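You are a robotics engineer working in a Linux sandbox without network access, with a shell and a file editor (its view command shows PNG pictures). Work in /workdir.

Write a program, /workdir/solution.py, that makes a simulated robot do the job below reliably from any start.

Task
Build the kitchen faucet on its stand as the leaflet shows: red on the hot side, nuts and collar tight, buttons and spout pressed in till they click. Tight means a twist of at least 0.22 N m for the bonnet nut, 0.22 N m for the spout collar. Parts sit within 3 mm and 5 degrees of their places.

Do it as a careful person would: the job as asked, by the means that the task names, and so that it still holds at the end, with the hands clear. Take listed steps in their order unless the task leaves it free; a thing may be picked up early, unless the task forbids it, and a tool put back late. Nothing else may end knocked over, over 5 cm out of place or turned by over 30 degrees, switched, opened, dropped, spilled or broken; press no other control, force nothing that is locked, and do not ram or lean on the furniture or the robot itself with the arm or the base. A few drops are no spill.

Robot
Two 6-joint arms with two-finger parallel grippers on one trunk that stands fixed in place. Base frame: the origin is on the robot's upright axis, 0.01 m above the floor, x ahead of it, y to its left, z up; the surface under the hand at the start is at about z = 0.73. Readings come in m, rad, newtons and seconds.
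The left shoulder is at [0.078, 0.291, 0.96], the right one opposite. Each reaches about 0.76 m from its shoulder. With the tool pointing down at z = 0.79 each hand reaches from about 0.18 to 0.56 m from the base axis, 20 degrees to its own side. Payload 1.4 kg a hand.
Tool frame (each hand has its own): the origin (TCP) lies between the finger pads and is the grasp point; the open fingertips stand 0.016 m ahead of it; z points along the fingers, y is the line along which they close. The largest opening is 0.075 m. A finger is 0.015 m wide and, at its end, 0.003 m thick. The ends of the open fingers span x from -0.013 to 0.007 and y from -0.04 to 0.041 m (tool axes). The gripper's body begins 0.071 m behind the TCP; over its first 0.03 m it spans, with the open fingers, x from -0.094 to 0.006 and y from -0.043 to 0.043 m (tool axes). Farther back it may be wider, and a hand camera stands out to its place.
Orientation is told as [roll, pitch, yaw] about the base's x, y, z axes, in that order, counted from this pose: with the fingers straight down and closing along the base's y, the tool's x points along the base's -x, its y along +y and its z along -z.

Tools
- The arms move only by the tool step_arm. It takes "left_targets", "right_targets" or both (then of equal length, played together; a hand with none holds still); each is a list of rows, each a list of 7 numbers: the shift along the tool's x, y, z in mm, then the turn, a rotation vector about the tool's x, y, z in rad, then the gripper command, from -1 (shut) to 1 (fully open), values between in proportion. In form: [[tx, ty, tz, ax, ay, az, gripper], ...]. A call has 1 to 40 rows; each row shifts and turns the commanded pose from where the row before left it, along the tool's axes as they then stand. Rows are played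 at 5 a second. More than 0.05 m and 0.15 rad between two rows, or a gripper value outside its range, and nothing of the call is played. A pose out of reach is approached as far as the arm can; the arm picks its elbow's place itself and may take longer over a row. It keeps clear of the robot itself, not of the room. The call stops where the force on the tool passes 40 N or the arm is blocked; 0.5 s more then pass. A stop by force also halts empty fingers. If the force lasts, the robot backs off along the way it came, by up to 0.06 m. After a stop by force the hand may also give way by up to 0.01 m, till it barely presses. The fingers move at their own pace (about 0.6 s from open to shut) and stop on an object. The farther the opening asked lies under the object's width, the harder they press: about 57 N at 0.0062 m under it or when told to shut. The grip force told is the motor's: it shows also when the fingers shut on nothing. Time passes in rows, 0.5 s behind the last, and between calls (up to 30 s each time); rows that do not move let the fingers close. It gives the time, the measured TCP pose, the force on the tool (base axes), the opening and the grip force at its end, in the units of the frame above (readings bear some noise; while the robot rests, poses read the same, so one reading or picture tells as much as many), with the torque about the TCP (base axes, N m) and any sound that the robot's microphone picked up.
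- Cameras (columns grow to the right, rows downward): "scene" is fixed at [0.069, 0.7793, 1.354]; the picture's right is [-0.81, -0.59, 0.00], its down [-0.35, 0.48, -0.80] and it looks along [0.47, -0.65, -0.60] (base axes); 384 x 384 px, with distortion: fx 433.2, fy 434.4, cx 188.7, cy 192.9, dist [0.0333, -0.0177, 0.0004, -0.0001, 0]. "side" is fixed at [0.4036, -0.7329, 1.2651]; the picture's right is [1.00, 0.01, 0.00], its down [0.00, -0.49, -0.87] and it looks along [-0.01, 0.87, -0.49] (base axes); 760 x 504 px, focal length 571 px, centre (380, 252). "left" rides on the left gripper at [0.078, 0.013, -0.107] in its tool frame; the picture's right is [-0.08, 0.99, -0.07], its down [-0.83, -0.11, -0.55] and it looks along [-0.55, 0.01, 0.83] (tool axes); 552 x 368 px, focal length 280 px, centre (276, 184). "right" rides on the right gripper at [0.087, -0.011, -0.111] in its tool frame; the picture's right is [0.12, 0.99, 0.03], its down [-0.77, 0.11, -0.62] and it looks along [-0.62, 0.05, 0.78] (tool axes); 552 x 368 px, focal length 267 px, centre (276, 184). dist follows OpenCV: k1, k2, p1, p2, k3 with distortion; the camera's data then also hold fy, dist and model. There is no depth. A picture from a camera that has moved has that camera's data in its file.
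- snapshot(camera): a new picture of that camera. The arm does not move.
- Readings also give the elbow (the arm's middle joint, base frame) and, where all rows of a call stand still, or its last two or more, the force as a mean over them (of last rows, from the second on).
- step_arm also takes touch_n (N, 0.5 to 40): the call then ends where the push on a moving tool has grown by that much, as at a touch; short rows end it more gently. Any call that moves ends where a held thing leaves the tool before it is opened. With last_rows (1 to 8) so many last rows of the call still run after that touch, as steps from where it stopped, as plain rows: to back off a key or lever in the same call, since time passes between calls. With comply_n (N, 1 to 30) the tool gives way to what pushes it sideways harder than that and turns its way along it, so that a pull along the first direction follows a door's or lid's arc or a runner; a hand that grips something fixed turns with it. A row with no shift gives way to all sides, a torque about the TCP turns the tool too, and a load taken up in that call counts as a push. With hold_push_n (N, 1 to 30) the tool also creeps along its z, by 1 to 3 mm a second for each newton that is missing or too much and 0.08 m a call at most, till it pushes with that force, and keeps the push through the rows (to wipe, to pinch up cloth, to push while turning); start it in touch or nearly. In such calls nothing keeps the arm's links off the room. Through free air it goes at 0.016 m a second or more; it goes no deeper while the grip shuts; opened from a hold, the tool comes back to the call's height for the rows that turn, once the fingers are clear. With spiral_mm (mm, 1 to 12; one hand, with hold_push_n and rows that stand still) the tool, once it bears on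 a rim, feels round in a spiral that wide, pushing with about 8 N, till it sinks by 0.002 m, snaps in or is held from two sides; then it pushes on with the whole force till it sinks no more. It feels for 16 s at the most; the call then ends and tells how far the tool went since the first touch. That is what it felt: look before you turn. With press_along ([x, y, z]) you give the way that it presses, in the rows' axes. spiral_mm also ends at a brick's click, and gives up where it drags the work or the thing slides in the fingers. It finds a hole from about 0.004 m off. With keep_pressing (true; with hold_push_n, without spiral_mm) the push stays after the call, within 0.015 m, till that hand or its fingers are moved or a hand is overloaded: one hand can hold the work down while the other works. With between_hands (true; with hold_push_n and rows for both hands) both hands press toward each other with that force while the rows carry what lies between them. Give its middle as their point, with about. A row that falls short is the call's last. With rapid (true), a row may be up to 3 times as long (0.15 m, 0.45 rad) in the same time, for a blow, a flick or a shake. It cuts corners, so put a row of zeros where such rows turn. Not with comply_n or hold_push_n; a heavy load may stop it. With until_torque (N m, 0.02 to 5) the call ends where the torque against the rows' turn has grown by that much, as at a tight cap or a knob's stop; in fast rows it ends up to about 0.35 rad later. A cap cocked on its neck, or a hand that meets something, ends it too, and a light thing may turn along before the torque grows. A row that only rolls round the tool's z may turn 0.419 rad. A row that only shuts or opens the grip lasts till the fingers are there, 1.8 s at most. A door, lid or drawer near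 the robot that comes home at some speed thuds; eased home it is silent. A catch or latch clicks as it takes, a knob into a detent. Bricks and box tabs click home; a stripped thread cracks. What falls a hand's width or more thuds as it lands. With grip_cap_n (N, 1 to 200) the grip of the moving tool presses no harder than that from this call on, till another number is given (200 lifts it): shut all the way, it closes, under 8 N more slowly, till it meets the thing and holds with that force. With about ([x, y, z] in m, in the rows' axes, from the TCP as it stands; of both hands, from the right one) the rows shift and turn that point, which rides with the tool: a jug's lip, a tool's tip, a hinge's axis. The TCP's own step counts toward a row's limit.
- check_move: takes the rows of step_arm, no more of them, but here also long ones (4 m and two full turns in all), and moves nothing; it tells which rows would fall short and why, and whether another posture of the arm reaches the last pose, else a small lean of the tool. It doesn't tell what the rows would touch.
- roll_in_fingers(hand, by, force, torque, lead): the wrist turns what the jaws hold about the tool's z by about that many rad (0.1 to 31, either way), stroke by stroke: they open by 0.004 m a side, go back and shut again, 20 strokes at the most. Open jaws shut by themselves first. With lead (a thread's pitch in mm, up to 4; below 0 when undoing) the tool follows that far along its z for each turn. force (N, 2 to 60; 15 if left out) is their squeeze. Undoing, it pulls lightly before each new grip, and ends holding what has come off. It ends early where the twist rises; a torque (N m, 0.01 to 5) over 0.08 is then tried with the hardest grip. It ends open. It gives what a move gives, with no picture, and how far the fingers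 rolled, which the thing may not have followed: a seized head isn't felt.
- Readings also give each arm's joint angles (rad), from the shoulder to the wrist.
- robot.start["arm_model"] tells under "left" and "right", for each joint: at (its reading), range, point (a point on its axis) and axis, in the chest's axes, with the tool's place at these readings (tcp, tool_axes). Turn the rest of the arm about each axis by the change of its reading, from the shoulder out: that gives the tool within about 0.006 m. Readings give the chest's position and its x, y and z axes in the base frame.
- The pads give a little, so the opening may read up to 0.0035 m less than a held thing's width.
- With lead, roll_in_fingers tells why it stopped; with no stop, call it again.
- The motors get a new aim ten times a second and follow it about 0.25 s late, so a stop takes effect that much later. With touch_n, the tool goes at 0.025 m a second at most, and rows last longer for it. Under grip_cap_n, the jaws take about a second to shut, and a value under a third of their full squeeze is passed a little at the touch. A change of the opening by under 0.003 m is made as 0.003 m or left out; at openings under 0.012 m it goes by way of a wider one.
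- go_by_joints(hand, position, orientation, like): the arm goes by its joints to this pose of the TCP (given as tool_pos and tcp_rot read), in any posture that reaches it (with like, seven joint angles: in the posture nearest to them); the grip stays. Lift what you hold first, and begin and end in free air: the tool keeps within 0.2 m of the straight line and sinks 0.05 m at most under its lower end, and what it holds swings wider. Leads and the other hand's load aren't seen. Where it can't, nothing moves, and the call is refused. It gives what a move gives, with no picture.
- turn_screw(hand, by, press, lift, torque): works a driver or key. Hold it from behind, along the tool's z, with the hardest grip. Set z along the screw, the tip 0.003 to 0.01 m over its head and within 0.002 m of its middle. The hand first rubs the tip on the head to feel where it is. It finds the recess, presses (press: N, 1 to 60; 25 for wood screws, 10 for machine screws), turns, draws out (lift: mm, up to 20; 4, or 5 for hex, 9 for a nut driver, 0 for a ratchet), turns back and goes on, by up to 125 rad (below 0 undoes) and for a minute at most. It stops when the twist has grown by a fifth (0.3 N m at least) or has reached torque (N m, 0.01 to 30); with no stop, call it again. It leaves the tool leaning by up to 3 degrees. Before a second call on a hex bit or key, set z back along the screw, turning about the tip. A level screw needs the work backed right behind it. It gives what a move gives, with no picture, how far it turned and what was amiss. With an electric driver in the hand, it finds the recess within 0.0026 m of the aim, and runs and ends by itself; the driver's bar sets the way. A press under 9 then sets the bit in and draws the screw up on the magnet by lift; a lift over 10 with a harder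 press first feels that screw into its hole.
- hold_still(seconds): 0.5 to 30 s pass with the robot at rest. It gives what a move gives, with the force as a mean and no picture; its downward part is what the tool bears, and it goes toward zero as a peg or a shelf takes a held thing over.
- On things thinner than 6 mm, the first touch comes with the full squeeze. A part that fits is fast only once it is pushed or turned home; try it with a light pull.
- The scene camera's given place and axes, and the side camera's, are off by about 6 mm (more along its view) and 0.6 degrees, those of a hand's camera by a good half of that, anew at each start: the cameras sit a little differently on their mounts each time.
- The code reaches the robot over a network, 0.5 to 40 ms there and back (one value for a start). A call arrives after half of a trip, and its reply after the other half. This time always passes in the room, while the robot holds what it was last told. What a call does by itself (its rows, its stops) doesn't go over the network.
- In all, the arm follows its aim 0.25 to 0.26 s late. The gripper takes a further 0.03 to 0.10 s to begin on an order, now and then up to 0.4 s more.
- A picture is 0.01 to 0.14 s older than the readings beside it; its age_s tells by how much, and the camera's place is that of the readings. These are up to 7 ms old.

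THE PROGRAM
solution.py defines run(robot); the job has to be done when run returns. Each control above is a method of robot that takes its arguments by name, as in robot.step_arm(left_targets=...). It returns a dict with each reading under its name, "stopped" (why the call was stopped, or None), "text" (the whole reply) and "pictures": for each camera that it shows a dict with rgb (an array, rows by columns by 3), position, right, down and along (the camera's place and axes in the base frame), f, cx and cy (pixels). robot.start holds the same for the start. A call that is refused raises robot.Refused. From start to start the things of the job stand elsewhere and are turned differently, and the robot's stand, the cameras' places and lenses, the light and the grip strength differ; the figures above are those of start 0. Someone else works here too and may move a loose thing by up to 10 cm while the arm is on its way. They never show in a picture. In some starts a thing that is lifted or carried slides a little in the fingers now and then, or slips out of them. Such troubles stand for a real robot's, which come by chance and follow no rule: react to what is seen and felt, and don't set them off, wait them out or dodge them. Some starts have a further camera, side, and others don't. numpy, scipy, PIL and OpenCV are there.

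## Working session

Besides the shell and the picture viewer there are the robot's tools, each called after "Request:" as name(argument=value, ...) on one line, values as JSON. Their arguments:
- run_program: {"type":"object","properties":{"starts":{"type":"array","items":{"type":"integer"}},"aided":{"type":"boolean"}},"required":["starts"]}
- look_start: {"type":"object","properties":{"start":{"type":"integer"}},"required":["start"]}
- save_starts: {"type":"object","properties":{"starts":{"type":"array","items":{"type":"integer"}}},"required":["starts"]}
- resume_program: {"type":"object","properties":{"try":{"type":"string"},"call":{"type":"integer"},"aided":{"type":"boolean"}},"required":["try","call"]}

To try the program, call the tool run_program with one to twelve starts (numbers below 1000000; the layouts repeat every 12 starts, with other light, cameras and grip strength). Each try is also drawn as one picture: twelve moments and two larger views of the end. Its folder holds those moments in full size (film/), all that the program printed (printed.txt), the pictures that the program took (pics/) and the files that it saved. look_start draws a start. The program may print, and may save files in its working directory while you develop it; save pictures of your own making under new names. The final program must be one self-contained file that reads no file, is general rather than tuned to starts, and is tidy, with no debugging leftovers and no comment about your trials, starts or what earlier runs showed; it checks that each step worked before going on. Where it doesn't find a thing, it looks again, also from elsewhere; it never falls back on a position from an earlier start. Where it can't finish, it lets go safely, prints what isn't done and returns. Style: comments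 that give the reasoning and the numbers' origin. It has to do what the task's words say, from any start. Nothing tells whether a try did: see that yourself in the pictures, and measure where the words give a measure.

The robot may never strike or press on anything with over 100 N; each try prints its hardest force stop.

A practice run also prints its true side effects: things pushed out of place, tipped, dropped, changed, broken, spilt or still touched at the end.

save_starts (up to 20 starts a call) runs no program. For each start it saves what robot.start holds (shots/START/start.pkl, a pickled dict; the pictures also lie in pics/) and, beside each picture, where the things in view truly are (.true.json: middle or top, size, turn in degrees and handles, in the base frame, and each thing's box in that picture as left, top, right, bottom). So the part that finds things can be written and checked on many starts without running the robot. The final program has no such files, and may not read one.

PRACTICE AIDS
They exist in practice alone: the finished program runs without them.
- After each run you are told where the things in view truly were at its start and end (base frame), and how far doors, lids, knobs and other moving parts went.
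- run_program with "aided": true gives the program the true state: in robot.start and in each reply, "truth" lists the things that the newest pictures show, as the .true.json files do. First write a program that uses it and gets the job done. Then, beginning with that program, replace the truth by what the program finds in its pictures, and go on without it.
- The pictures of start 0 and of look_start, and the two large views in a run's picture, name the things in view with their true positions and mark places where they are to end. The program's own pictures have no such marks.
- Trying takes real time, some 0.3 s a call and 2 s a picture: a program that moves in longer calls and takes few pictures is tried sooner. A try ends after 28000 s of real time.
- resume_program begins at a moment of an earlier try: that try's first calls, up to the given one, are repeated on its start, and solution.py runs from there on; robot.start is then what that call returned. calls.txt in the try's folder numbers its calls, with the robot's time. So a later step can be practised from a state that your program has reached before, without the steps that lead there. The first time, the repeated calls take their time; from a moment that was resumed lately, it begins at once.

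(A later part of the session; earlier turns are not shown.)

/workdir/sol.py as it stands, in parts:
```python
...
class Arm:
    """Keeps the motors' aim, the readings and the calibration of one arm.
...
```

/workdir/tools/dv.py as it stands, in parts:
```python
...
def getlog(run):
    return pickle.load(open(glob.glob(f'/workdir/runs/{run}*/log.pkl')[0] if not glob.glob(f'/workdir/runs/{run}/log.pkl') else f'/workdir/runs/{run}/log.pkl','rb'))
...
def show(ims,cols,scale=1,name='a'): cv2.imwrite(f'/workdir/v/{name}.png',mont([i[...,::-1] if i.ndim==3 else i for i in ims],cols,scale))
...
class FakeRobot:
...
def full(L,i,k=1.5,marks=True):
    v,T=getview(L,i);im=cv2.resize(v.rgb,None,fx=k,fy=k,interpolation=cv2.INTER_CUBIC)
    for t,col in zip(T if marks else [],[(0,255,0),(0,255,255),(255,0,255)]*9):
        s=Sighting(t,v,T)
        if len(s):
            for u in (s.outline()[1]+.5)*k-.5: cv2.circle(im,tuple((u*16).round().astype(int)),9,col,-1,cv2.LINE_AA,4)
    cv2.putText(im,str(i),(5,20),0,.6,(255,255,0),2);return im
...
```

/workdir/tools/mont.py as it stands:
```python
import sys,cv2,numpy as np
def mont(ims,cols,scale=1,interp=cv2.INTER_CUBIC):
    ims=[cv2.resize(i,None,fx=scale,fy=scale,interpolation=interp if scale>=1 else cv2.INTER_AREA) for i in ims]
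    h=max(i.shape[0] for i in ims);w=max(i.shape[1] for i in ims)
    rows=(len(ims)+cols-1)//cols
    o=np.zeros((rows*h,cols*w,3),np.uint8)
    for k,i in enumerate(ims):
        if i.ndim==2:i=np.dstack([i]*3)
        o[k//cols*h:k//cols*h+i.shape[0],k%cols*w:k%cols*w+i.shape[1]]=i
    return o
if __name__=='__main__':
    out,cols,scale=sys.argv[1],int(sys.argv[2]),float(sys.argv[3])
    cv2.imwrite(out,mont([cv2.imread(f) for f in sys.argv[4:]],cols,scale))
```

```bash
cd /workdir; cat tools/d.sh tools/build.sh tools/resume.sh; cat dev/rec.py; tools/d.sh 030_start3 | awk '$1>=400' | cut -c1-200 | head -60
```

```text
cd /workdir; for r in "$@"; do echo "== $r"; grep -v " feel \| aim \| look \|travel\|loose\|pick miss\| held \| width " runs/$r/dbg.txt | sed "s/Traceback.*\(File.*File.*\)/TB \1/; s/[~^]//g; s/('T', /(/g" | cut -c1-260; done
cd /workdir; cat src/*.py > sol.py
if [ -n "$1" ]; then cat sol.py dev/rec.py "$@" > solution.py; else cp sol.py solution.py; fi
python3 -m py_compile solution.py
# tools/resume.sh RUN CALL main.py : builds solution.py with that state embedded
cd /workdir; python3 -c "
import pickle,base64
print('BLOB=base64.b64decode(%r)'%base64.b64encode(pickle.load(open('runs/$1/states.pkl','rb'))[$2]))" > /tmp/blob.py; tools/build.sh $3 /tmp/blob.py

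# ---- development only
import pickle, time, traceback, base64, zlib
np.set_printoptions(precision=1,suppress=True,linewidth=200)
LOG=[];_T0=time.time();_F=[];STATES={}
def dbg(*a):
    if not _F: _F.append(open('dbg.txt','w'))
    print(' '.join(' '.join(map(str,(len(LOG)-1,)+a)).split()).replace('[ ','['),file=_F[0],flush=True)
def note(view,*things):
    LOG[view.call][3].setdefault('things',[]).extend((t.kind,t.pose.copy(),t.size,t.colour,list(getattr(t.shape,'added',[]))) for t in things)
class Rec:
    def __init__(s,r): s._r=r;s.start=r.start;s.Refused=r.Refused;s._add('start',{},r.start)
    def _add(s,n,kw,r):
        d=dict(r);d['pictures']={c:{**p,'rgb':cv2.imencode('.png',p['rgb'])[1].tobytes()} for c,p in r.get('pictures',{}).items()}
        LOG.append([n,kw,d,{}])
        ex=[l for l in r['text'].split('\n') if not l.startswith(('time','left_','right_','chest','left joints','right joints','taken','stops so far'))]
        if ex: dbg('   >>',n,ex)
    def __getattr__(s,n):
        def f(**kw):
            r=getattr(s._r,n)(**kw);s._add(n,kw,r);return r
        return f
_look=Arm.look;_play=Arm.play
def _look2(self,*a,**k):
    v=_look(self,*a,**k);LOG[-1][3].update(side=self.side,q=v.q.copy(),errors=self.errors.copy(),mount=self.mount.copy(),width=v.width,aim=self.aim.copy(),motors=self.motors.copy(),pose=v.pose.copy());v.call=len(LOG)-1;return v
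def _play2(self,aims,**k):
    m=self.motors.copy()
    try: _play(self,aims,**k)
    finally: LOG[-1][3].update(side=self.side,before=m,aims=np.array(aims),after=self.motors.copy(),load=self.load and self.load.kind,by=traceback.extract_stack()[-2].name)
Arm.look=_look2;Arm.play=_play2
def truth(part):
    "truth of the same kind nearest to the part: xy mm, foot over table, yaw, tilt"
    table=min(t['foot_top_z'][0] for e in LOG for t in e[2].get('truth') or [{'foot_top_z':[9]}])
    for e in LOG[::-1]:
        if e[0]=='snapshot':
            c=[t for t in e[2].get('truth') or [] if t['name'].endswith(part.kind)]
            if not c:return None
            t=min(c,key=lambda t:norm(t['centre']-part.place));return 'T',round(t['centre'][0]*1000),round(t['centre'][1]*1000),round((t['foot_top_z'][0]-table)*1000),t['yaw'],t['tilt']
def keep(scene,**more):
    "state for a resumed try"
    tt=lambda t:(t.kind,t.pose,t.size,t.colour,list(getattr(t.shape,'added',[])))
    STATES[len(LOG)-1]=pickle.dumps(dict(arms=[{**{k:getattr(a,k) for k in('errors','mount','hold','jaws','aim')},'load':a.load and tt(a.load)} for a in scene.arms],things=[tt(t) for t in scene.things],robot=[f.points for f in scene.robot],tall=[f.points for f in scene.tall_things],bare=scene.bare[scene.bare[:,2]>.02].astype('f2'),missing=scene.missing,plain={k:v for k,v in vars(scene).items() if np.isscalar(v)},more=more))
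    dbg('STATE',more)
def mkthing(k,P,size,c,added):
    t=Thing(k,P,size,c)
    for kk,T in added:t.shape=t.shape.joined(SHAPES[kk],T)
    return t
_joined=Shape.joined
def _joined2(self,o,T):
    b=_joined(self,o,T);b.added=list(getattr(self,'added',[]))+[([k for k in SHAPES if SHAPES[k] is o][0],T)];return b
Shape.joined=_joined2
def restore(robot,blob):
    d=pickle.loads(blob);arms=[Arm(robot,h) for h in('left','right')]
    for a,s in zip(arms,d['arms']):
        vars(a).update(s);a.load=a.load and mkthing(*a.load);a.jaws=s.get('grip',a.jaws);a.grip=None
    S=Scene.__new__(Scene);vars(S).update(d['plain']);S.arms=arms;S.views=[];S.things=[mkthing(*t) for t in d['things']];S.stand=S.things[0];S.robot=[Solid(p) for p in d.get('robot') or d['fixtures']];S.tall_things=[Solid(p) for p in d.get('tall',[])];S.bare=d.get('bare',np.zeros((0,3))).astype(float);S.last_seen={};S.missing=d.get('missing',[])
    return S,d['more']
def run(robot):
    import threading,_thread
    dog=threading.Timer(6000,_thread.interrupt_main);dog.daemon=True;dog.start()
    try: main(Rec(robot))
    except BaseException: dbg(traceback.format_exc());print(traceback.format_exc()[-80:])
    finally: dog.cancel();dbg('real s',round(time.time()-_T0));pickle.dump(LOG,open('log.pkl','wb'));pickle.dump(STATES,open('states.pkl','wb'))
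== 030_start3
406 SLID 0.27 0.47 [-0.2 -6.9 7.1 -24.3 7.2 -22.1]
429 DIP 24 0.8 1.0 (354, 315, 78, -114.0, 0)
432 PRESS 6 23.6 (354, 315, 77, -114.0, 0)
436 FELT 24 -2.6 1.0 (354, 316, 74, -115.0, 0)
438 DIP 24 -3.4 1.0 (354, 316, 74, -115.0, 0)
449 PART spout 1.4 ('left', 0)
465 TROUBLE the spout is not where it was
468 SEARCH [('spout', None)] [400. 298.5]
475 SEARCH [('spout', None)] [440. 238.5]
481 SEARCH [('spout', None)] [420. 438.5]
487 SEARCH [('spout', None)] [420. 160.]
497 SEARCH [('spout', None)] [480. 520.]
505 SEARCH [('spout', None)] [460. 220.]
512 SEARCH [('spout', None)] [440. -60.]
521 SEARCH [('spout', None)] [60. 500.]
528 SEARCH [('spout', None)] [420. 400.]
534 SEARCH [('spout', None)] [460. 580.]
540 SEARCH [('spout', None)] [580. -100.]
549 TROUBLE the spout is not to be found
552 TB File "solution.py", line 2351, in take part = seat.part = locate(seat)  File "solution.py", line 2282, in locate raise Trouble(f"the {seat.name[0]} is not to be found") <run_path>.Trouble: the 
552 real s 962
```

```bash
cd /workdir; cat tools/dv.py; cat tools/moves.py
```

```text
import sys,pickle,glob;sys.path[:0]=['/workdir','/workdir/tools']
from sol import *
import sol
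from mont import mont
np.set_printoptions(precision=1,suppress=True,linewidth=200)
def getlog(run):
    return pickle.load(open(glob.glob(f'/workdir/runs/{run}*/log.pkl')[0] if not glob.glob(f'/workdir/runs/{run}/log.pkl') else f'/workdir/runs/{run}/log.pkl','rb'))
def dec(p): return {**p,'rgb':cv2.imdecode(np.frombuffer(p['rgb'],np.uint8),1)}
def show(ims,cols,scale=1,name='a'): cv2.imwrite(f'/workdir/v/{name}.png',mont([i[...,::-1] if i.ndim==3 else i for i in ims],cols,scale))
sol.dbg=print
class FakeRobot:
    def __init__(s,st): s.start=st
def loadviews(run,raw=True):
    "views with uncalibrated poses (raw) or as the program had them"
    L=getlog(run);rb=FakeRobot(L[0][2]);arms={h:Arm(rb,h) for h in('left','right')};V=[]
    for i,(n,kw,r,x) in enumerate(L):
        if 'time' in r:
            for a in arms.values(): a.read(r)
        if 'cp' in x:
            T=np.eye(4);T[:3,:3]=x['cR'];T[:3,3]=x['cp'];arms[x['h']].aim=inverse(arms[x['h']].base,T)
        if n=='snapshot' and kw['camera'] in arms:
            a=arms[kw['camera']]
            if 'aim' in x: a.aim=x['aim']
            if not raw: a.offset=x['offset'];a.mount=x['mount']
            v=View(dec(r['pictures'][a.side]),a);v.call=i;v.x=x;v.truth=r.get('truth');V.append(v)
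    return L,list(arms.values()),V
def overlay(v,things,half=None,out=300,others=(),centre=None):
    S=[Sighting(t,v,list(others)+list(things)) for t in things]
    P=[s.outline()[1] for s in S]
    c=centre if centre is not None else ((P[0].min(0)+P[0].max(0))/2 if len(P[0]) else v.project(things[0].place))
    if half is None: half=np.ptp(P[0],axis=0).max()/2+8 if len(P[0]) else 50
    k=out/(2*half);M=np.array([[k,0,out/2-k*c[0]],[0,k,out/2-k*c[1]]])
    im=cv2.warpAffine(v.rgb,M,(out,out),flags=cv2.INTER_CUBIC)
    for p,col in zip(P,[(0,255,0),(0,255,255),(255,0,255)]*20):
        for u in p@M[:,:2].T+M[:,2]: cv2.circle(im,tuple((u*16).round().astype(int)),10,col,-1,cv2.LINE_AA,4)
    return np.ascontiguousarray(im[::-1,::-1])
import warnings;warnings.filterwarnings('ignore',message='.*slice.*')
def ortho(T,z,xr,yr,k,W):
    x,y=np.meshgrid(np.arange(-xr,xr,1/k),np.arange(-yr,yr,1/k),indexing='ij');P=apply(T,np.stack([-x,-y,z+0*x],-1)*MM);a=[];
    for v in W:
        p=v.project(P).astype(np.float32);im=cv2.remap(v.rgb,p,None,1).astype(np.float32);im[cv2.remap(v.free,p,None,0)==0]=np.nan;a.append(im)
    im=np.nan_to_num(np.nanmean(a,0)).astype(np.uint8);im[::10*k,::4]=255;im[::4,::10*k]=255;return im
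def groups(pairs,reach=1.2,minn=15):
    "pairs: list of Sighting; per edge group the sideways(out)/up correction in mm"
    sh=pairs[0].thing.shape;gid=np.repeat(np.arange(len(sh.groups)),sh.groups);rows=[]
    for s in pairs:
        if not len(s):continue
        t,v=s.thing,s.view;w,p,n=s.outline();e=sh.edges[s.index]
        d=np.where(e[:,6:]!=0,unit(s.points-e[:,:3]),unit(np.cross(e[:,3:6],UP)))@t.pose[:3,:3].T
        rows.append((s,p,n,gid[s.index],np.c_[((v.project(w+d*MM)-p)*n).sum(1),((v.project(w+t.pose[:3,2]*MM)-p)*n).sum(1)]))
    X=np.zeros((len(sh.groups),2));G=np.concatenate([r[3] for r in rows]);J=np.vstack([r[4] for r in rows])
    for it in range(6):
        o,m=map(np.concatenate,zip(*[s.peaks(p+n*(j*X[g]).sum(1)[:,None],n,reach if it<3 else .9) for s,p,n,g,j in rows]))
        for g in set(G):
            k=G==g;A=J[k]*m[k,None];X[g]+=np.linalg.solve(A.T@A+np.eye(2)*.3,A.T@(o[k]*m[k]))
    for g in sorted(set(G)):
        e=sh.edges[gid==g];c=e[:,:3].mean(0)/MM;k=G==g
        if k.sum()>=minn: print(f"  {t.kind} g{g} c=({c[0]:.1f},{c[1]:.1f},{c[2]:.1f})",f"sil {e[0,6]/MM:.1f}" if e[0,6] else ('line' if abs(e[0,3:6]@e[len(e)//3,3:6])>.999 else f"r={norm(e[:,:3]/MM-c).mean():.1f}"),f"n={k.sum()} m={m[k].mean():.2f} out {X[g,0]:+.1f} up {X[g,1]:+.1f}")
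def truethings(T,size=None):
    "truth list -> Things"
    out=[]
    if size is None: size=[t['size'][0]/.2615 for t in T if 'plate' in t['name']][0]
    for t in T:
        k=t['name'].split()[-1];c=np.array(t['centre']);a=np.radians(t['yaw'])
        if k in('leaflet','carton'):continue
        c[2]=t['foot_top_z'][0]
        if k in('plate','cartridge','spout'):a+=np.pi/2
        P=pose(c,[0,0,a])
        if k=='lever':P=P@pose([-.0255*size,0,0])
        if k=='spout':P=P@pose([.0535*size,0,0])
        out.append(Thing(k,P,size,{'hot':'red','cold':'blue'}.get(t['name'].split()[0])));out[-1].tilt=t['tilt']
    return out
def mkthing(k,P,size,c,added):
    t=Thing(k,P,size,c)
    for kk,T in added:t.shape=t.shape.joined(SHAPES[kk],T)
    return t
def getview(L,i):
    "the view of call i as the program had it, and the things it noted"
    n,kw,r,x=L[i];a=Arm(FakeRobot(L[0][2]),x['side']);a.errors=x['errors'];a.mount=x['mount'];a.motors=x['motors'];a.aim=x['aim'];a.width=x['width']
    v=View(dec(r['pictures'][a.side]),a);v.call=i;v.truth=r.get('truth');return v,[mkthing(*t) for t in x.get('things',[])]
def full(L,i,k=1.5,marks=True):
    v,T=getview(L,i);im=cv2.resize(v.rgb,None,fx=k,fy=k,interpolation=cv2.INTER_CUBIC)
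    for t,col in zip(T if marks else [],[(0,255,0),(0,255,255),(255,0,255)]*9):
        s=Sighting(t,v,T)
        if len(s):
            for u in (s.outline()[1]+.5)*k-.5: cv2.circle(im,tuple((u*16).round().astype(int)),9,col,-1,cv2.LINE_AA,4)
    cv2.putText(im,str(i),(5,20),0,.6,(255,255,0),2);return im
class Replay:
    "gives the logged replies in order"
    class Refused(Exception):pass
    def __init__(s,L): s.L=L;s.i=0;s.start=L[0][2]
    def __getattr__(s,n):
        def f(**kw):
            s.i+=1;m,_,r,_=s.L[s.i];assert m==n,(s.i,m,n)
            return {**r,'pictures':{c:dec(p) for c,p in r['pictures'].items()}}
        return f
def swept(run):
    L=getlog(run);R=Replay(L);arms=[Arm(R,h) for h in('left','right')];return L,arms,sweep(arms)
def alltruth(L,upto=66):
    T={}
    for e in L[:upto]:
        for t in e[2].get('truth') or []:
            if not any(k[0]==t['name'] and norm(np.array(k[1:])-t['centre'][:2])<.01 for k in T):T[(t['name'],*t['centre'][:2])]=t
    return truethings(list(T.values()))
import resource
def mem(): return resource.getrusage(0).ru_maxrss//1024
def scene_at(n,step):
    "layout n, planned up to that step (parts taken in y order)"
    import os
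    f=f'/tmp/e_{n}.pkl';d=sol.dbg;sol.dbg=lambda*a:0
    if not os.path.exists(f):
        S,T=pickle.load(open(f'/tmp/d_008_start{n}.pkl','rb'))
        for t in T:
            if not any(t.name==u.name and norm((t.place-u.place)[:2])<.02 for u in S.things):t.pose[2,3]=S.table;S.things.append(t)
        S.missing=[];S.find_tall_things();S.hot_side();S.find_bare_spots();S.views=S.rays=[];pickle.dump(S,open(f,'wb'))
    S=pickle.load(open(f,'rb'));sol.dbg=d
    for a in S.arms:a.jaws=1;a.grip=None
    for t in S.things:t.shape=SHAPES[t.kind]
    S.things+=[Thing('rest',lifted(t.pose,-.012),t.size) for t in S.things if t.kind=='plate']
    for k,c,y in STEPS[:step+1]:
        seat=Seat(S,k,c,y);p=locate(seat)
        if (k,c,y)==STEPS[step]:return S,seat,p
        S.things.remove(p);S.stand.shape=S.stand.carrying(p.at(seat.pose)).shape
from dv import *
L=getlog(sys.argv[1]);a,b=map(int,sys.argv[2:4])
I=lambda v:' '.join(str((v*1000).round().astype(int)).split()).replace('[ ','[')
for i,(n,kw,d,x) in enumerate(L):
    if 'aims' in x and a<=i<=b:
        g=x['aims'][-1];print(i,x['by'][:3],f"b{bend_of(g):.2f}",I(g-x['before']),I(x['after']-x['before']),I(x['aims'][0]-g) if x['by']=='nudge' else '')
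```

```bash
cd /workdir; awk '$1>=425 && $1<=470' runs/030_start3/dbg.txt | cut -c1-220; cat > /tmp/a.py <<'E'
from dv import *
L=getlog('030_start3')
ids=[i for i in range(425,476) if L[i][0]=='snapshot']
for i in ids:
    print(i,[(t['name'],np.round(np.array(t['centre'])*1000),t['yaw'],t['tilt'],t['foot_top_z']) for t in L[i][2].get('truth') or [] if 'spout' in t['name']])
show([full(L,i,0.8) for i in ids[3:12]],3)
E
./py /tmp/a.py
```

```text
425 look 0.48 0.46 h 31.6 [-1.2 1.2] [-6 1 0]
427 look 0.48 0.46 h 30.3 [-0.7 -1.5] [-8 3 0]
429 look 0.49 0.44 h 24.8 [1. 0.2] [0 -1 0]
429 DIP 24 0.8 1.0 ('T', 354, 315, 78, -114.0, 0)
432 look 0.50 0.42 h 23.6 [0.3 -0.1] [-3 2 0]
432 PRESS 6 23.6 ('T', 354, 315, 77, -114.0, 0)
432 feel [0.3 -0.1 -0. 0. ] [55 55 22 55 55 22]
433 feel [1.4 -0.6 0.1 -6.4] [67 55 22 55 49 22]
434 feel [-0.8 0.8 1.8 11.1] [67 40 22 63 49 25]
435 feel [-0.4 0.3 3.1 10.3] [69 40 20 63 56 25]
436 look 0.51 0.38 h 21.4 [0.2 -3. ] [2 4 0]
436 FELT 24 -2.6 1.0 ('T', 354, 316, 74, -115.0, 0)
438 look 0.51 0.43 h 20.6 [0.1 -1.3] [-2 5 0]
438 DIP 24 -3.4 1.0 ('T', 354, 316, 74, -115.0, 0)
440 look 0.48 0.42 h 17.4 [0.2 -1.5] [-6 8 0]
442 look 0.47 0.39 h 13.7 [-0.3 -1.4] [-14 13 0]
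444 look 0.50 0.44 h 10.1 [-0.2 -3.9] [-12 6 0]
446 look 0.48 0.37 h 7.9 [-0.2 -5.3] [-16 5 0]
449 PART spout 1.4 ('left', 0)
449 travel right ((0, 0), (0, 8), (8, 8)) 0 [17.8 30. ]
451 travel left ((0, 0), (0, 9), (9, 8)) 0 [30. 17.7]
453 loose spout 0.47 [-5.9 -0.6 0.7 -39.4 -17.8 -81.3]
457 loose spout 0.30 [0.9 1.8 -1.1 1. 24.9 -48.8]
457 pick miss [3.8 1.5 -0.9 1.9 20.1 -49.3]
463 loose spout 0.42 [1.8 4.1 2.1 59.4 -20.2 -17.3]
463 pick miss [0.2 -2.8 3.2 60.2 5.4 -19.3]
465 loose spout 0.23 [0.2 0.5 -0.3 -31.5 11.3 12.5]
465 TROUBLE the spout is not where it was
468 SEARCH [('spout', None)] [400. 298.5]
468 travel left ((0, 0), (0, 8), (8, 8)) 0 [30. 30.]
425 [('spout collar', array([404., 294., 801.]), 173.0, 0, [0.788, 0.814]), ('gooseneck spout', array([355., 316., 908.]), -114.0, 0, [0.819, 0.998])]
427 [('spout collar', array([404., 294., 801.]), 173.0, 0, [0.788, 0.814]), ('gooseneck spout', array([355., 317., 907.]), -114.0, 0, [0.818, 0.997])]
429 [('spout collar', array([404., 294., 801.]), 173.0, 0, [0.788, 0.814]), ('gooseneck spout', array([354., 315., 902.]), -114.0, 0, [0.812, 0.991])]
432 [('spout collar', array([404., 294., 801.]), 173.0, 0, [0.788, 0.814]), ('gooseneck spout', array([354., 315., 900.]), -114.0, 0, [0.811, 0.99])]
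436 [('spout collar', array([404., 294., 801.]), 173.0, 0, [0.788, 0.814]), ('gooseneck spout', array([354., 316., 898.]), -115.0, 0, [0.808, 0.988])]
438 [('spout collar', array([404., 294., 801.]), 173.0, 0, [0.788, 0.814]), ('gooseneck spout', array([354., 316., 897.]), -115.0, 0, [0.808, 0.987])]
440 [('spout collar', array([404., 294., 801.]), 173.0, 0, [0.788, 0.814]), ('gooseneck spout', array([354., 315., 894.]), -115.0, 1, [0.804, 0.984])]
442 [('spout collar', array([404., 294., 801.]), 173.0, 0, [0.788, 0.814]), ('gooseneck spout', array([353., 315., 890.]), -115.0, 2, [0.8, 0.98])]
444 [('spout collar', array([404., 294., 801.]), 173.0, 0, [0.788, 0.814]), ('gooseneck spout', array([353., 315., 886.]), -115.0, 2, [0.796, 0.976])]
446 [('spout collar', array([404., 294., 801.]), 173.0, 0, [0.788, 0.814]), ('gooseneck spout', array([353., 314., 884.]), -115.0, 2, [0.793, 0.974])]
453 [('spout collar', array([404., 294., 801.]), 173.0, 0, [0.788, 0.814]), ('gooseneck spout', array([356., 324., 877.]), -122.0, 2, [0.785, 0.968])]
457 [('spout collar', array([404., 294., 801.]), 173.0, 0, [0.788, 0.814]), ('gooseneck spout', array([356., 324., 877.]), -122.0, 2, [0.785, 0.968])]
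463 [('spout collar', array([404., 294., 801.]), 173.0, 0, [0.788, 0.814]), ('gooseneck spout', array([356., 324., 877.]), -122.0, 2, [0.785, 0.968])]
465 [('spout collar', array([404., 294., 801.]), 173.0, 0, [0.788, 0.814]), ('gooseneck spout', array([356., 324., 877.]), -122.0, 2, [0.785, 0.968])]
471 [('spout collar', array([404., 294., 801.]), 173.0, 0, [0.788, 0.814]), ('gooseneck spout', array([411., 351., 876.]), 173.0, 3, [0.784, 0.968])]
473 [('spout collar', array([404., 294., 801.]), 173.0, 0, [0.788, 0.814]), ('gooseneck spout', array([409., 350., 877.]), 175.0, 2, [0.785, 0.968])]
475 [('spout collar', array([404., 294., 801.]), 173.0, 0, [0.788, 0.814]), ('gooseneck spout', array([409., 350., 877.]), 175.0, 2, [0.785, 0.968])]
```

View /workdir/v/a.png

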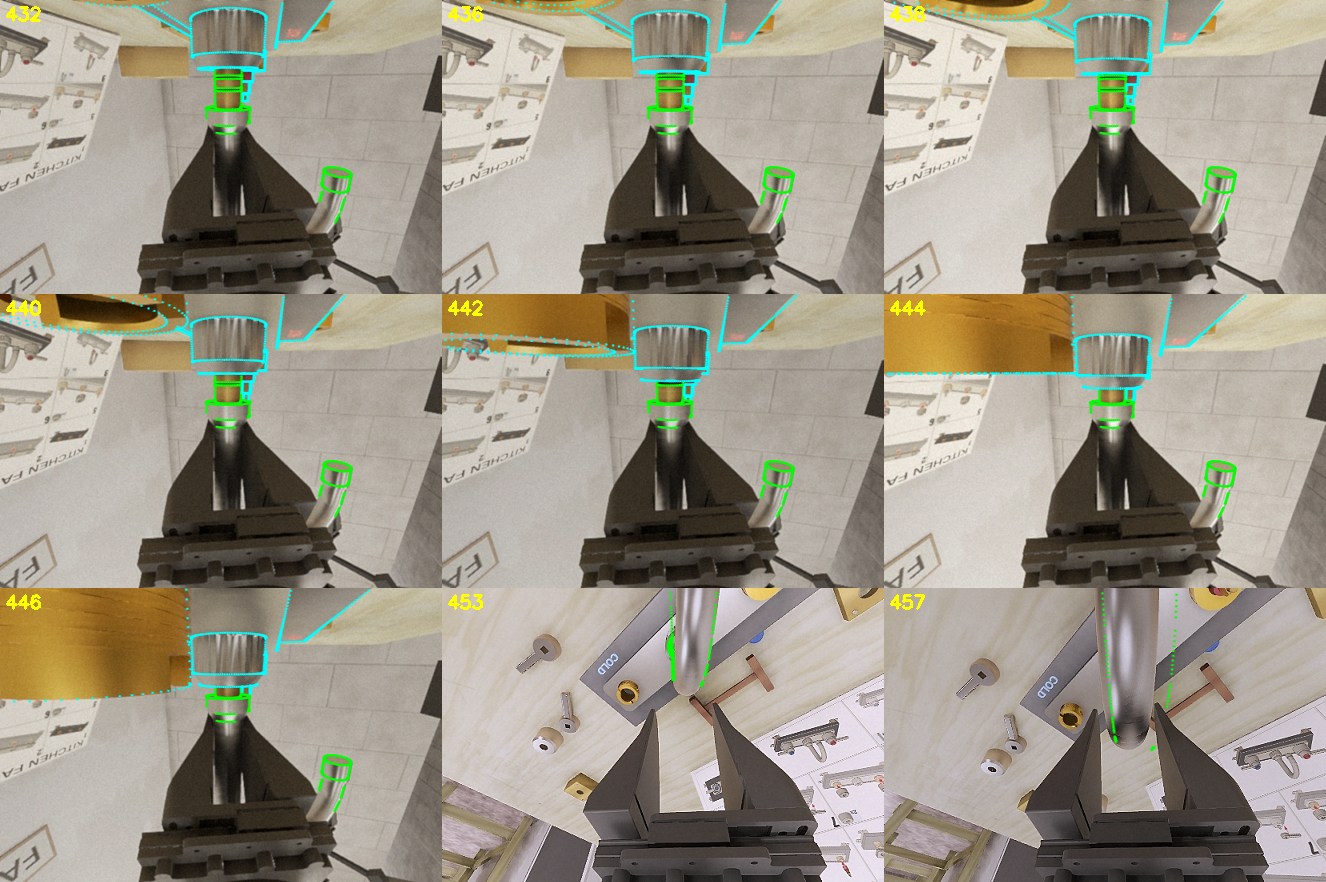

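```bash
cd /workdir; awk '$1>=355' runs/030_start7/dbg.txt | grep -v "feel\|travel" | cut -c1-160 | tail -32; cat > /tmp/a.py <<'E'
from dv import *
L=getlog('030_start7')
ids=[i for i in range(355,len(L)) if L[i][0]=='snapshot']
print(ids)
L3=getlog('030_start3')
show([full(L,i,0.8) for i in ids[-7:]]+[full(L3,i,0.8) for i in (463,465)],3)
a=Arm(FakeRobot(L[0][2]),'left');print(np.degrees(a.low),np.degrees(a.high))
E
./py /tmp/a.py
```

```text
373 pick miss [-0.6 -1.4 1.3 -27.8 4.5 -28.2]
374 width 0.0192 0.019325396430124396
376 held 0.54 [1.5 -0.5 -2.3 30.7 0.9 12.9]
378 look 0.54 0.53 h 39.1 [-3.7 8.3] [-7 6 0]
383 look 0.55 0.51 h 34.2 [-1.8 0.3] [0 0 0]
385 look 0.55 0.50 h 23.6 [-0.1 -0.3] [6 -12 0]
387 look 0.55 0.50 h 23.7 [0.1 0.5] [6 -13 0]
389 look 0.56 0.50 h 23.1 [-0.5 -0.1] [2 -9 0]
391 look 0.56 0.50 h 23.3 [0.1 0.2] [1 -16 0]
393 look 0.55 0.49 h 23.2 [0. 0.2] [1 -16 0]
395 look 0.56 0.49 h 23.8 [-0.2 -0.2] [1 -15 0]
397 look 0.55 0.48 h 21.6 [0.2 0.2] [2 -14 0]
399 look 0.53 0.49 h 19.7 [-0.1 0.8] [5 -12 0]
401 look 0.53 0.49 h 19.6 [-0.2 0.6] [5 -11 0]
403 look 0.52 0.46 h 12.1 [-0.7 1.3] [-2 -9 0]
405 look 0.48 0.44 h 3.9 [-1.1 0.4] [-1 -8 0]
408 PART spout 2.3 ('left', 15)
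411 loose spout 0.62 [2.6 5.1 -0.7 -6.8 -33.4 -55.8]
415 loose spout 0.47 [0.1 -0.5 -1.8 11.5 0.8 -6.3]
415 pick miss [-0.2 -3.2 -1.3 6.1 -6.1 -7.6]
421 loose spout 0.61 [-3.4 -0.6 -2. 5.4 31.2 20.6]
421 pick miss [0.5 -1.2 -1.1 4.9 23.8 20.2]
422 width 0.0192 0.019325396430124396
423 SLID 0.47 0.58 [2.8 -9.8 4.8 -72.3 -19.9 5.6]
423 look 0.58 0.71 h 2.4 [-1.9 3. ] [82 39 0]
425 look 0.58 0.59 h 3.5 [-1. 0.4] [-30 2 0]
425 SWING 0.8 ('T', 462, 190, 56, -94.0, 2)
426 >> step_arm ['heard: snap']
428 SLID 0.46 0.54 [5.5 -0.9 0.8 -8.4 -28.5 10. ]
428 look 0.54 0.58 h 0.3 [-1.9 -0.1] [-11 11 0]
428 PRESS 28 0.3 ('T', 462, 192, 54, -94.0, 1)
438 real s 702
[355, 358, 367, 373, 376, 378, 383, 385, 387, 389, 391, 393, 395, 397, 399, 401, 403, 405, 411, 415, 421, 423, 425, 428, 434, 438]
[-173.  -88.  -88. -178.  -88. -118.] [148. 118.  85.  -2.  88. 118.]
```

View /workdir/v/a.png

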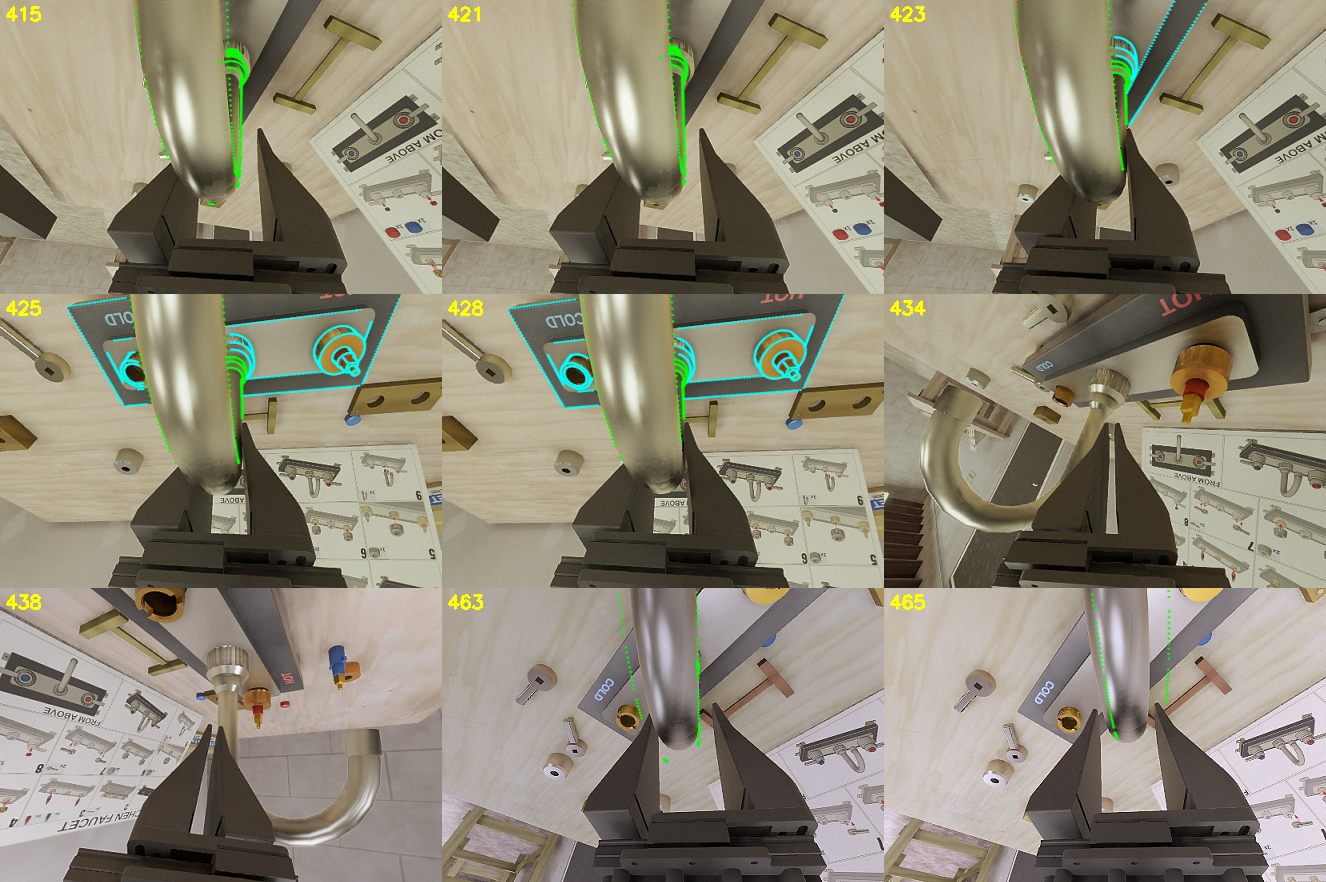

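```bash
cd /workdir; cat tools/ed.py; cat src/10_kin.py | sed -n 1,75p; grep -n "missing\|last_seen" src/*.py tools/*.py dev/rec.py | cut -c1-150
```

```text
def sub(f,*pairs):
    s=open(f).read()
    for a,b in zip(pairs[::2],pairs[1::2]):
        assert s.count(a)==1,(f,a,s.count(a))
        s=s.replace(a,b)
    open(f,'w').write(s)
def between(f,a,b,new):
    "replace from a up to (not including) b; b None = to the end"
    s=open(f).read();assert s.count(a)==1,(f,a,s.count(a));i=s.index(a);j=len(s) if b is None else s.index(b,i+1)
    open(f,'w').write(s[:i]+new+s[j:])
# ---------------------------------------------------------------------------------------------
# Poses (4 x 4 matrices, singly or stacked) and the arm's kinematics
# ---------------------------------------------------------------------------------------------

def pose(shift=(0, 0, 0), turn=(0, 0, 0)):
    T = np.eye(4)
    T[:3, :3] = cv2.Rodrigues(np.array(turn, float))[0]
    T[:3, 3] = shift
    return T


def spin(axis, angle):
    """Turns about the x (0), y (1) or z (2) axis, one for each angle."""
    angle = np.asarray(angle, float)
    T = np.zeros(angle.shape + (4, 4))
    a, b = (axis + 1) % 3, (axis + 2) % 3
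    T[..., axis, axis] = T[..., 3, 3] = 1
    T[..., a, a] = T[..., b, b] = np.cos(angle)
    T[..., b, a] = np.sin(angle)
    T[..., a, b] = -np.sin(angle)
    return T


def inv(T):
    return np.linalg.inv(T)


def apply(T, points):
    return np.asarray(points) @ T[:3, :3].T + T[:3, 3]


def norm(v):
    return np.linalg.norm(v, axis=-1)


def unit(v):
    return v / np.maximum(norm(v), 1e-12)[..., None]


def wrap(angle, period=2 * np.pi):
    return (angle + period / 2) % period - period / 2


def rotvec(R):
    return Rotation.from_matrix(R).as_rotvec()


def yaw_of(T):
    return np.arctan2(T[1, 0] - T[0, 1], T[0, 0] + T[1, 1])


def gap(A, B):
    """Shift and turn, in the outer frame's axes, that bring pose A to pose B."""
    return np.r_[B[:3, 3] - A[:3, 3], rotvec(B[:3, :3] @ A[:3, :3].T)]


def moved(T, step):
    """The inverse of gap: pose T shifted, and turned about its own origin."""
    out = pose(T[:3, 3] + step[:3], step[3:] if len(step) > 3 else (0, 0, 0))
    out[:3, :3] = out[:3, :3] @ T[:3, :3]
    return out


# The chain below is robot.start["arm_model"] brought to the posture with the upper arm upright,
# the forearm ahead and the fingers down. Angles are counted from there, alike for both arms.
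FINGERS_DOWN = np.diag([-1.0, 1.0, -1.0, 1.0])
JOINT_AXES = (2, 1, 1, 1, 0, 2)
LINKS = np.array([[20, 0, 0], [0, 0, 264], [245, 0, 60], [0, 0, -74], [0, 0, 0],
                  [-44, 0, -166.3]]) * MM
JOINTS = [0, 1, 3, 4, 5, 6]  # the third of the seven readings is a blank
JOINT_ZERO = np.array([0, 0, 1, 1, 1, 0]) * np.pi / 2
JOINT_SIGN = {"left": np.array([-1, 1, 1, 1, 1, 1]), "right": np.array([1, 1, 1, 1, -1, -1])}


def chain(base, q):
src/60_find.py:154:        self.missing = [("strip", None)] + [step[:2] for step in STEPS]
src/60_find.py:155:        self.last_seen = {}
src/60_find.py:203:        """Adds the missing things that the views show to the known ones; also holds further
src/60_find.py:207:        for kind, colour in dict.fromkeys(self.missing):
src/60_find.py:221:            if merit > 1 and thing.name in self.missing and self.has_room(thing):
src/60_find.py:225:                       if merit > 0.75 and thing.name in self.missing and self.has_room(thing)]
src/60_find.py:276:        self.missing.remove(thing.name)
src/60_find.py:282:        self.missing.append(thing.name)
src/60_find.py:283:        self.last_seen[thing.name] = thing
src/60_find.py:288:        return max([SHAPES[kind].skin[:, 2].max() for kind, _ in self.missing], default=0.0)
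src/75_move.py:122:    """Adds views of an area to the list till the missing things are found there."""
src/75_move.py:127:        if not (scene.missing and left and spots):
src/75_move.py:129:        dbg('SEARCH', scene.missing, spots[0] * 1000)
src/90_job.py:34:    lost = scene.last_seen.get(seat.name)
src/90_job.py:35:    if lost and seat.name in scene.missing:
src/90_job.py:40:    if seat.name in scene.missing:
src/90_job.py:150:    if seat.part and seat.part not in scene.things and scene.last_seen.get(seat.name) is not seat.part:
tools/dv.py:115:        S.missing=[];S.find_tall_things();S.hot_side();S.find_bare_spots();S.views=S.rays=[];pickle.dump(S,open(f,'wb'))
dev/rec.py:41:    STATES[len(LOG)-1]=pickle.dumps(dict(arms=[{**{k:getattr(a,k) for k in('errors','mount','hold','jaws','aim')},'load':a.load and tt(a
dev/rec.py:55:    S=Scene.__new__(Scene);vars(S).update(d['plain']);S.arms=arms;S.views=[];S.things=[mkthing(*t) for t in d['things']];S.stand=S.thing
```

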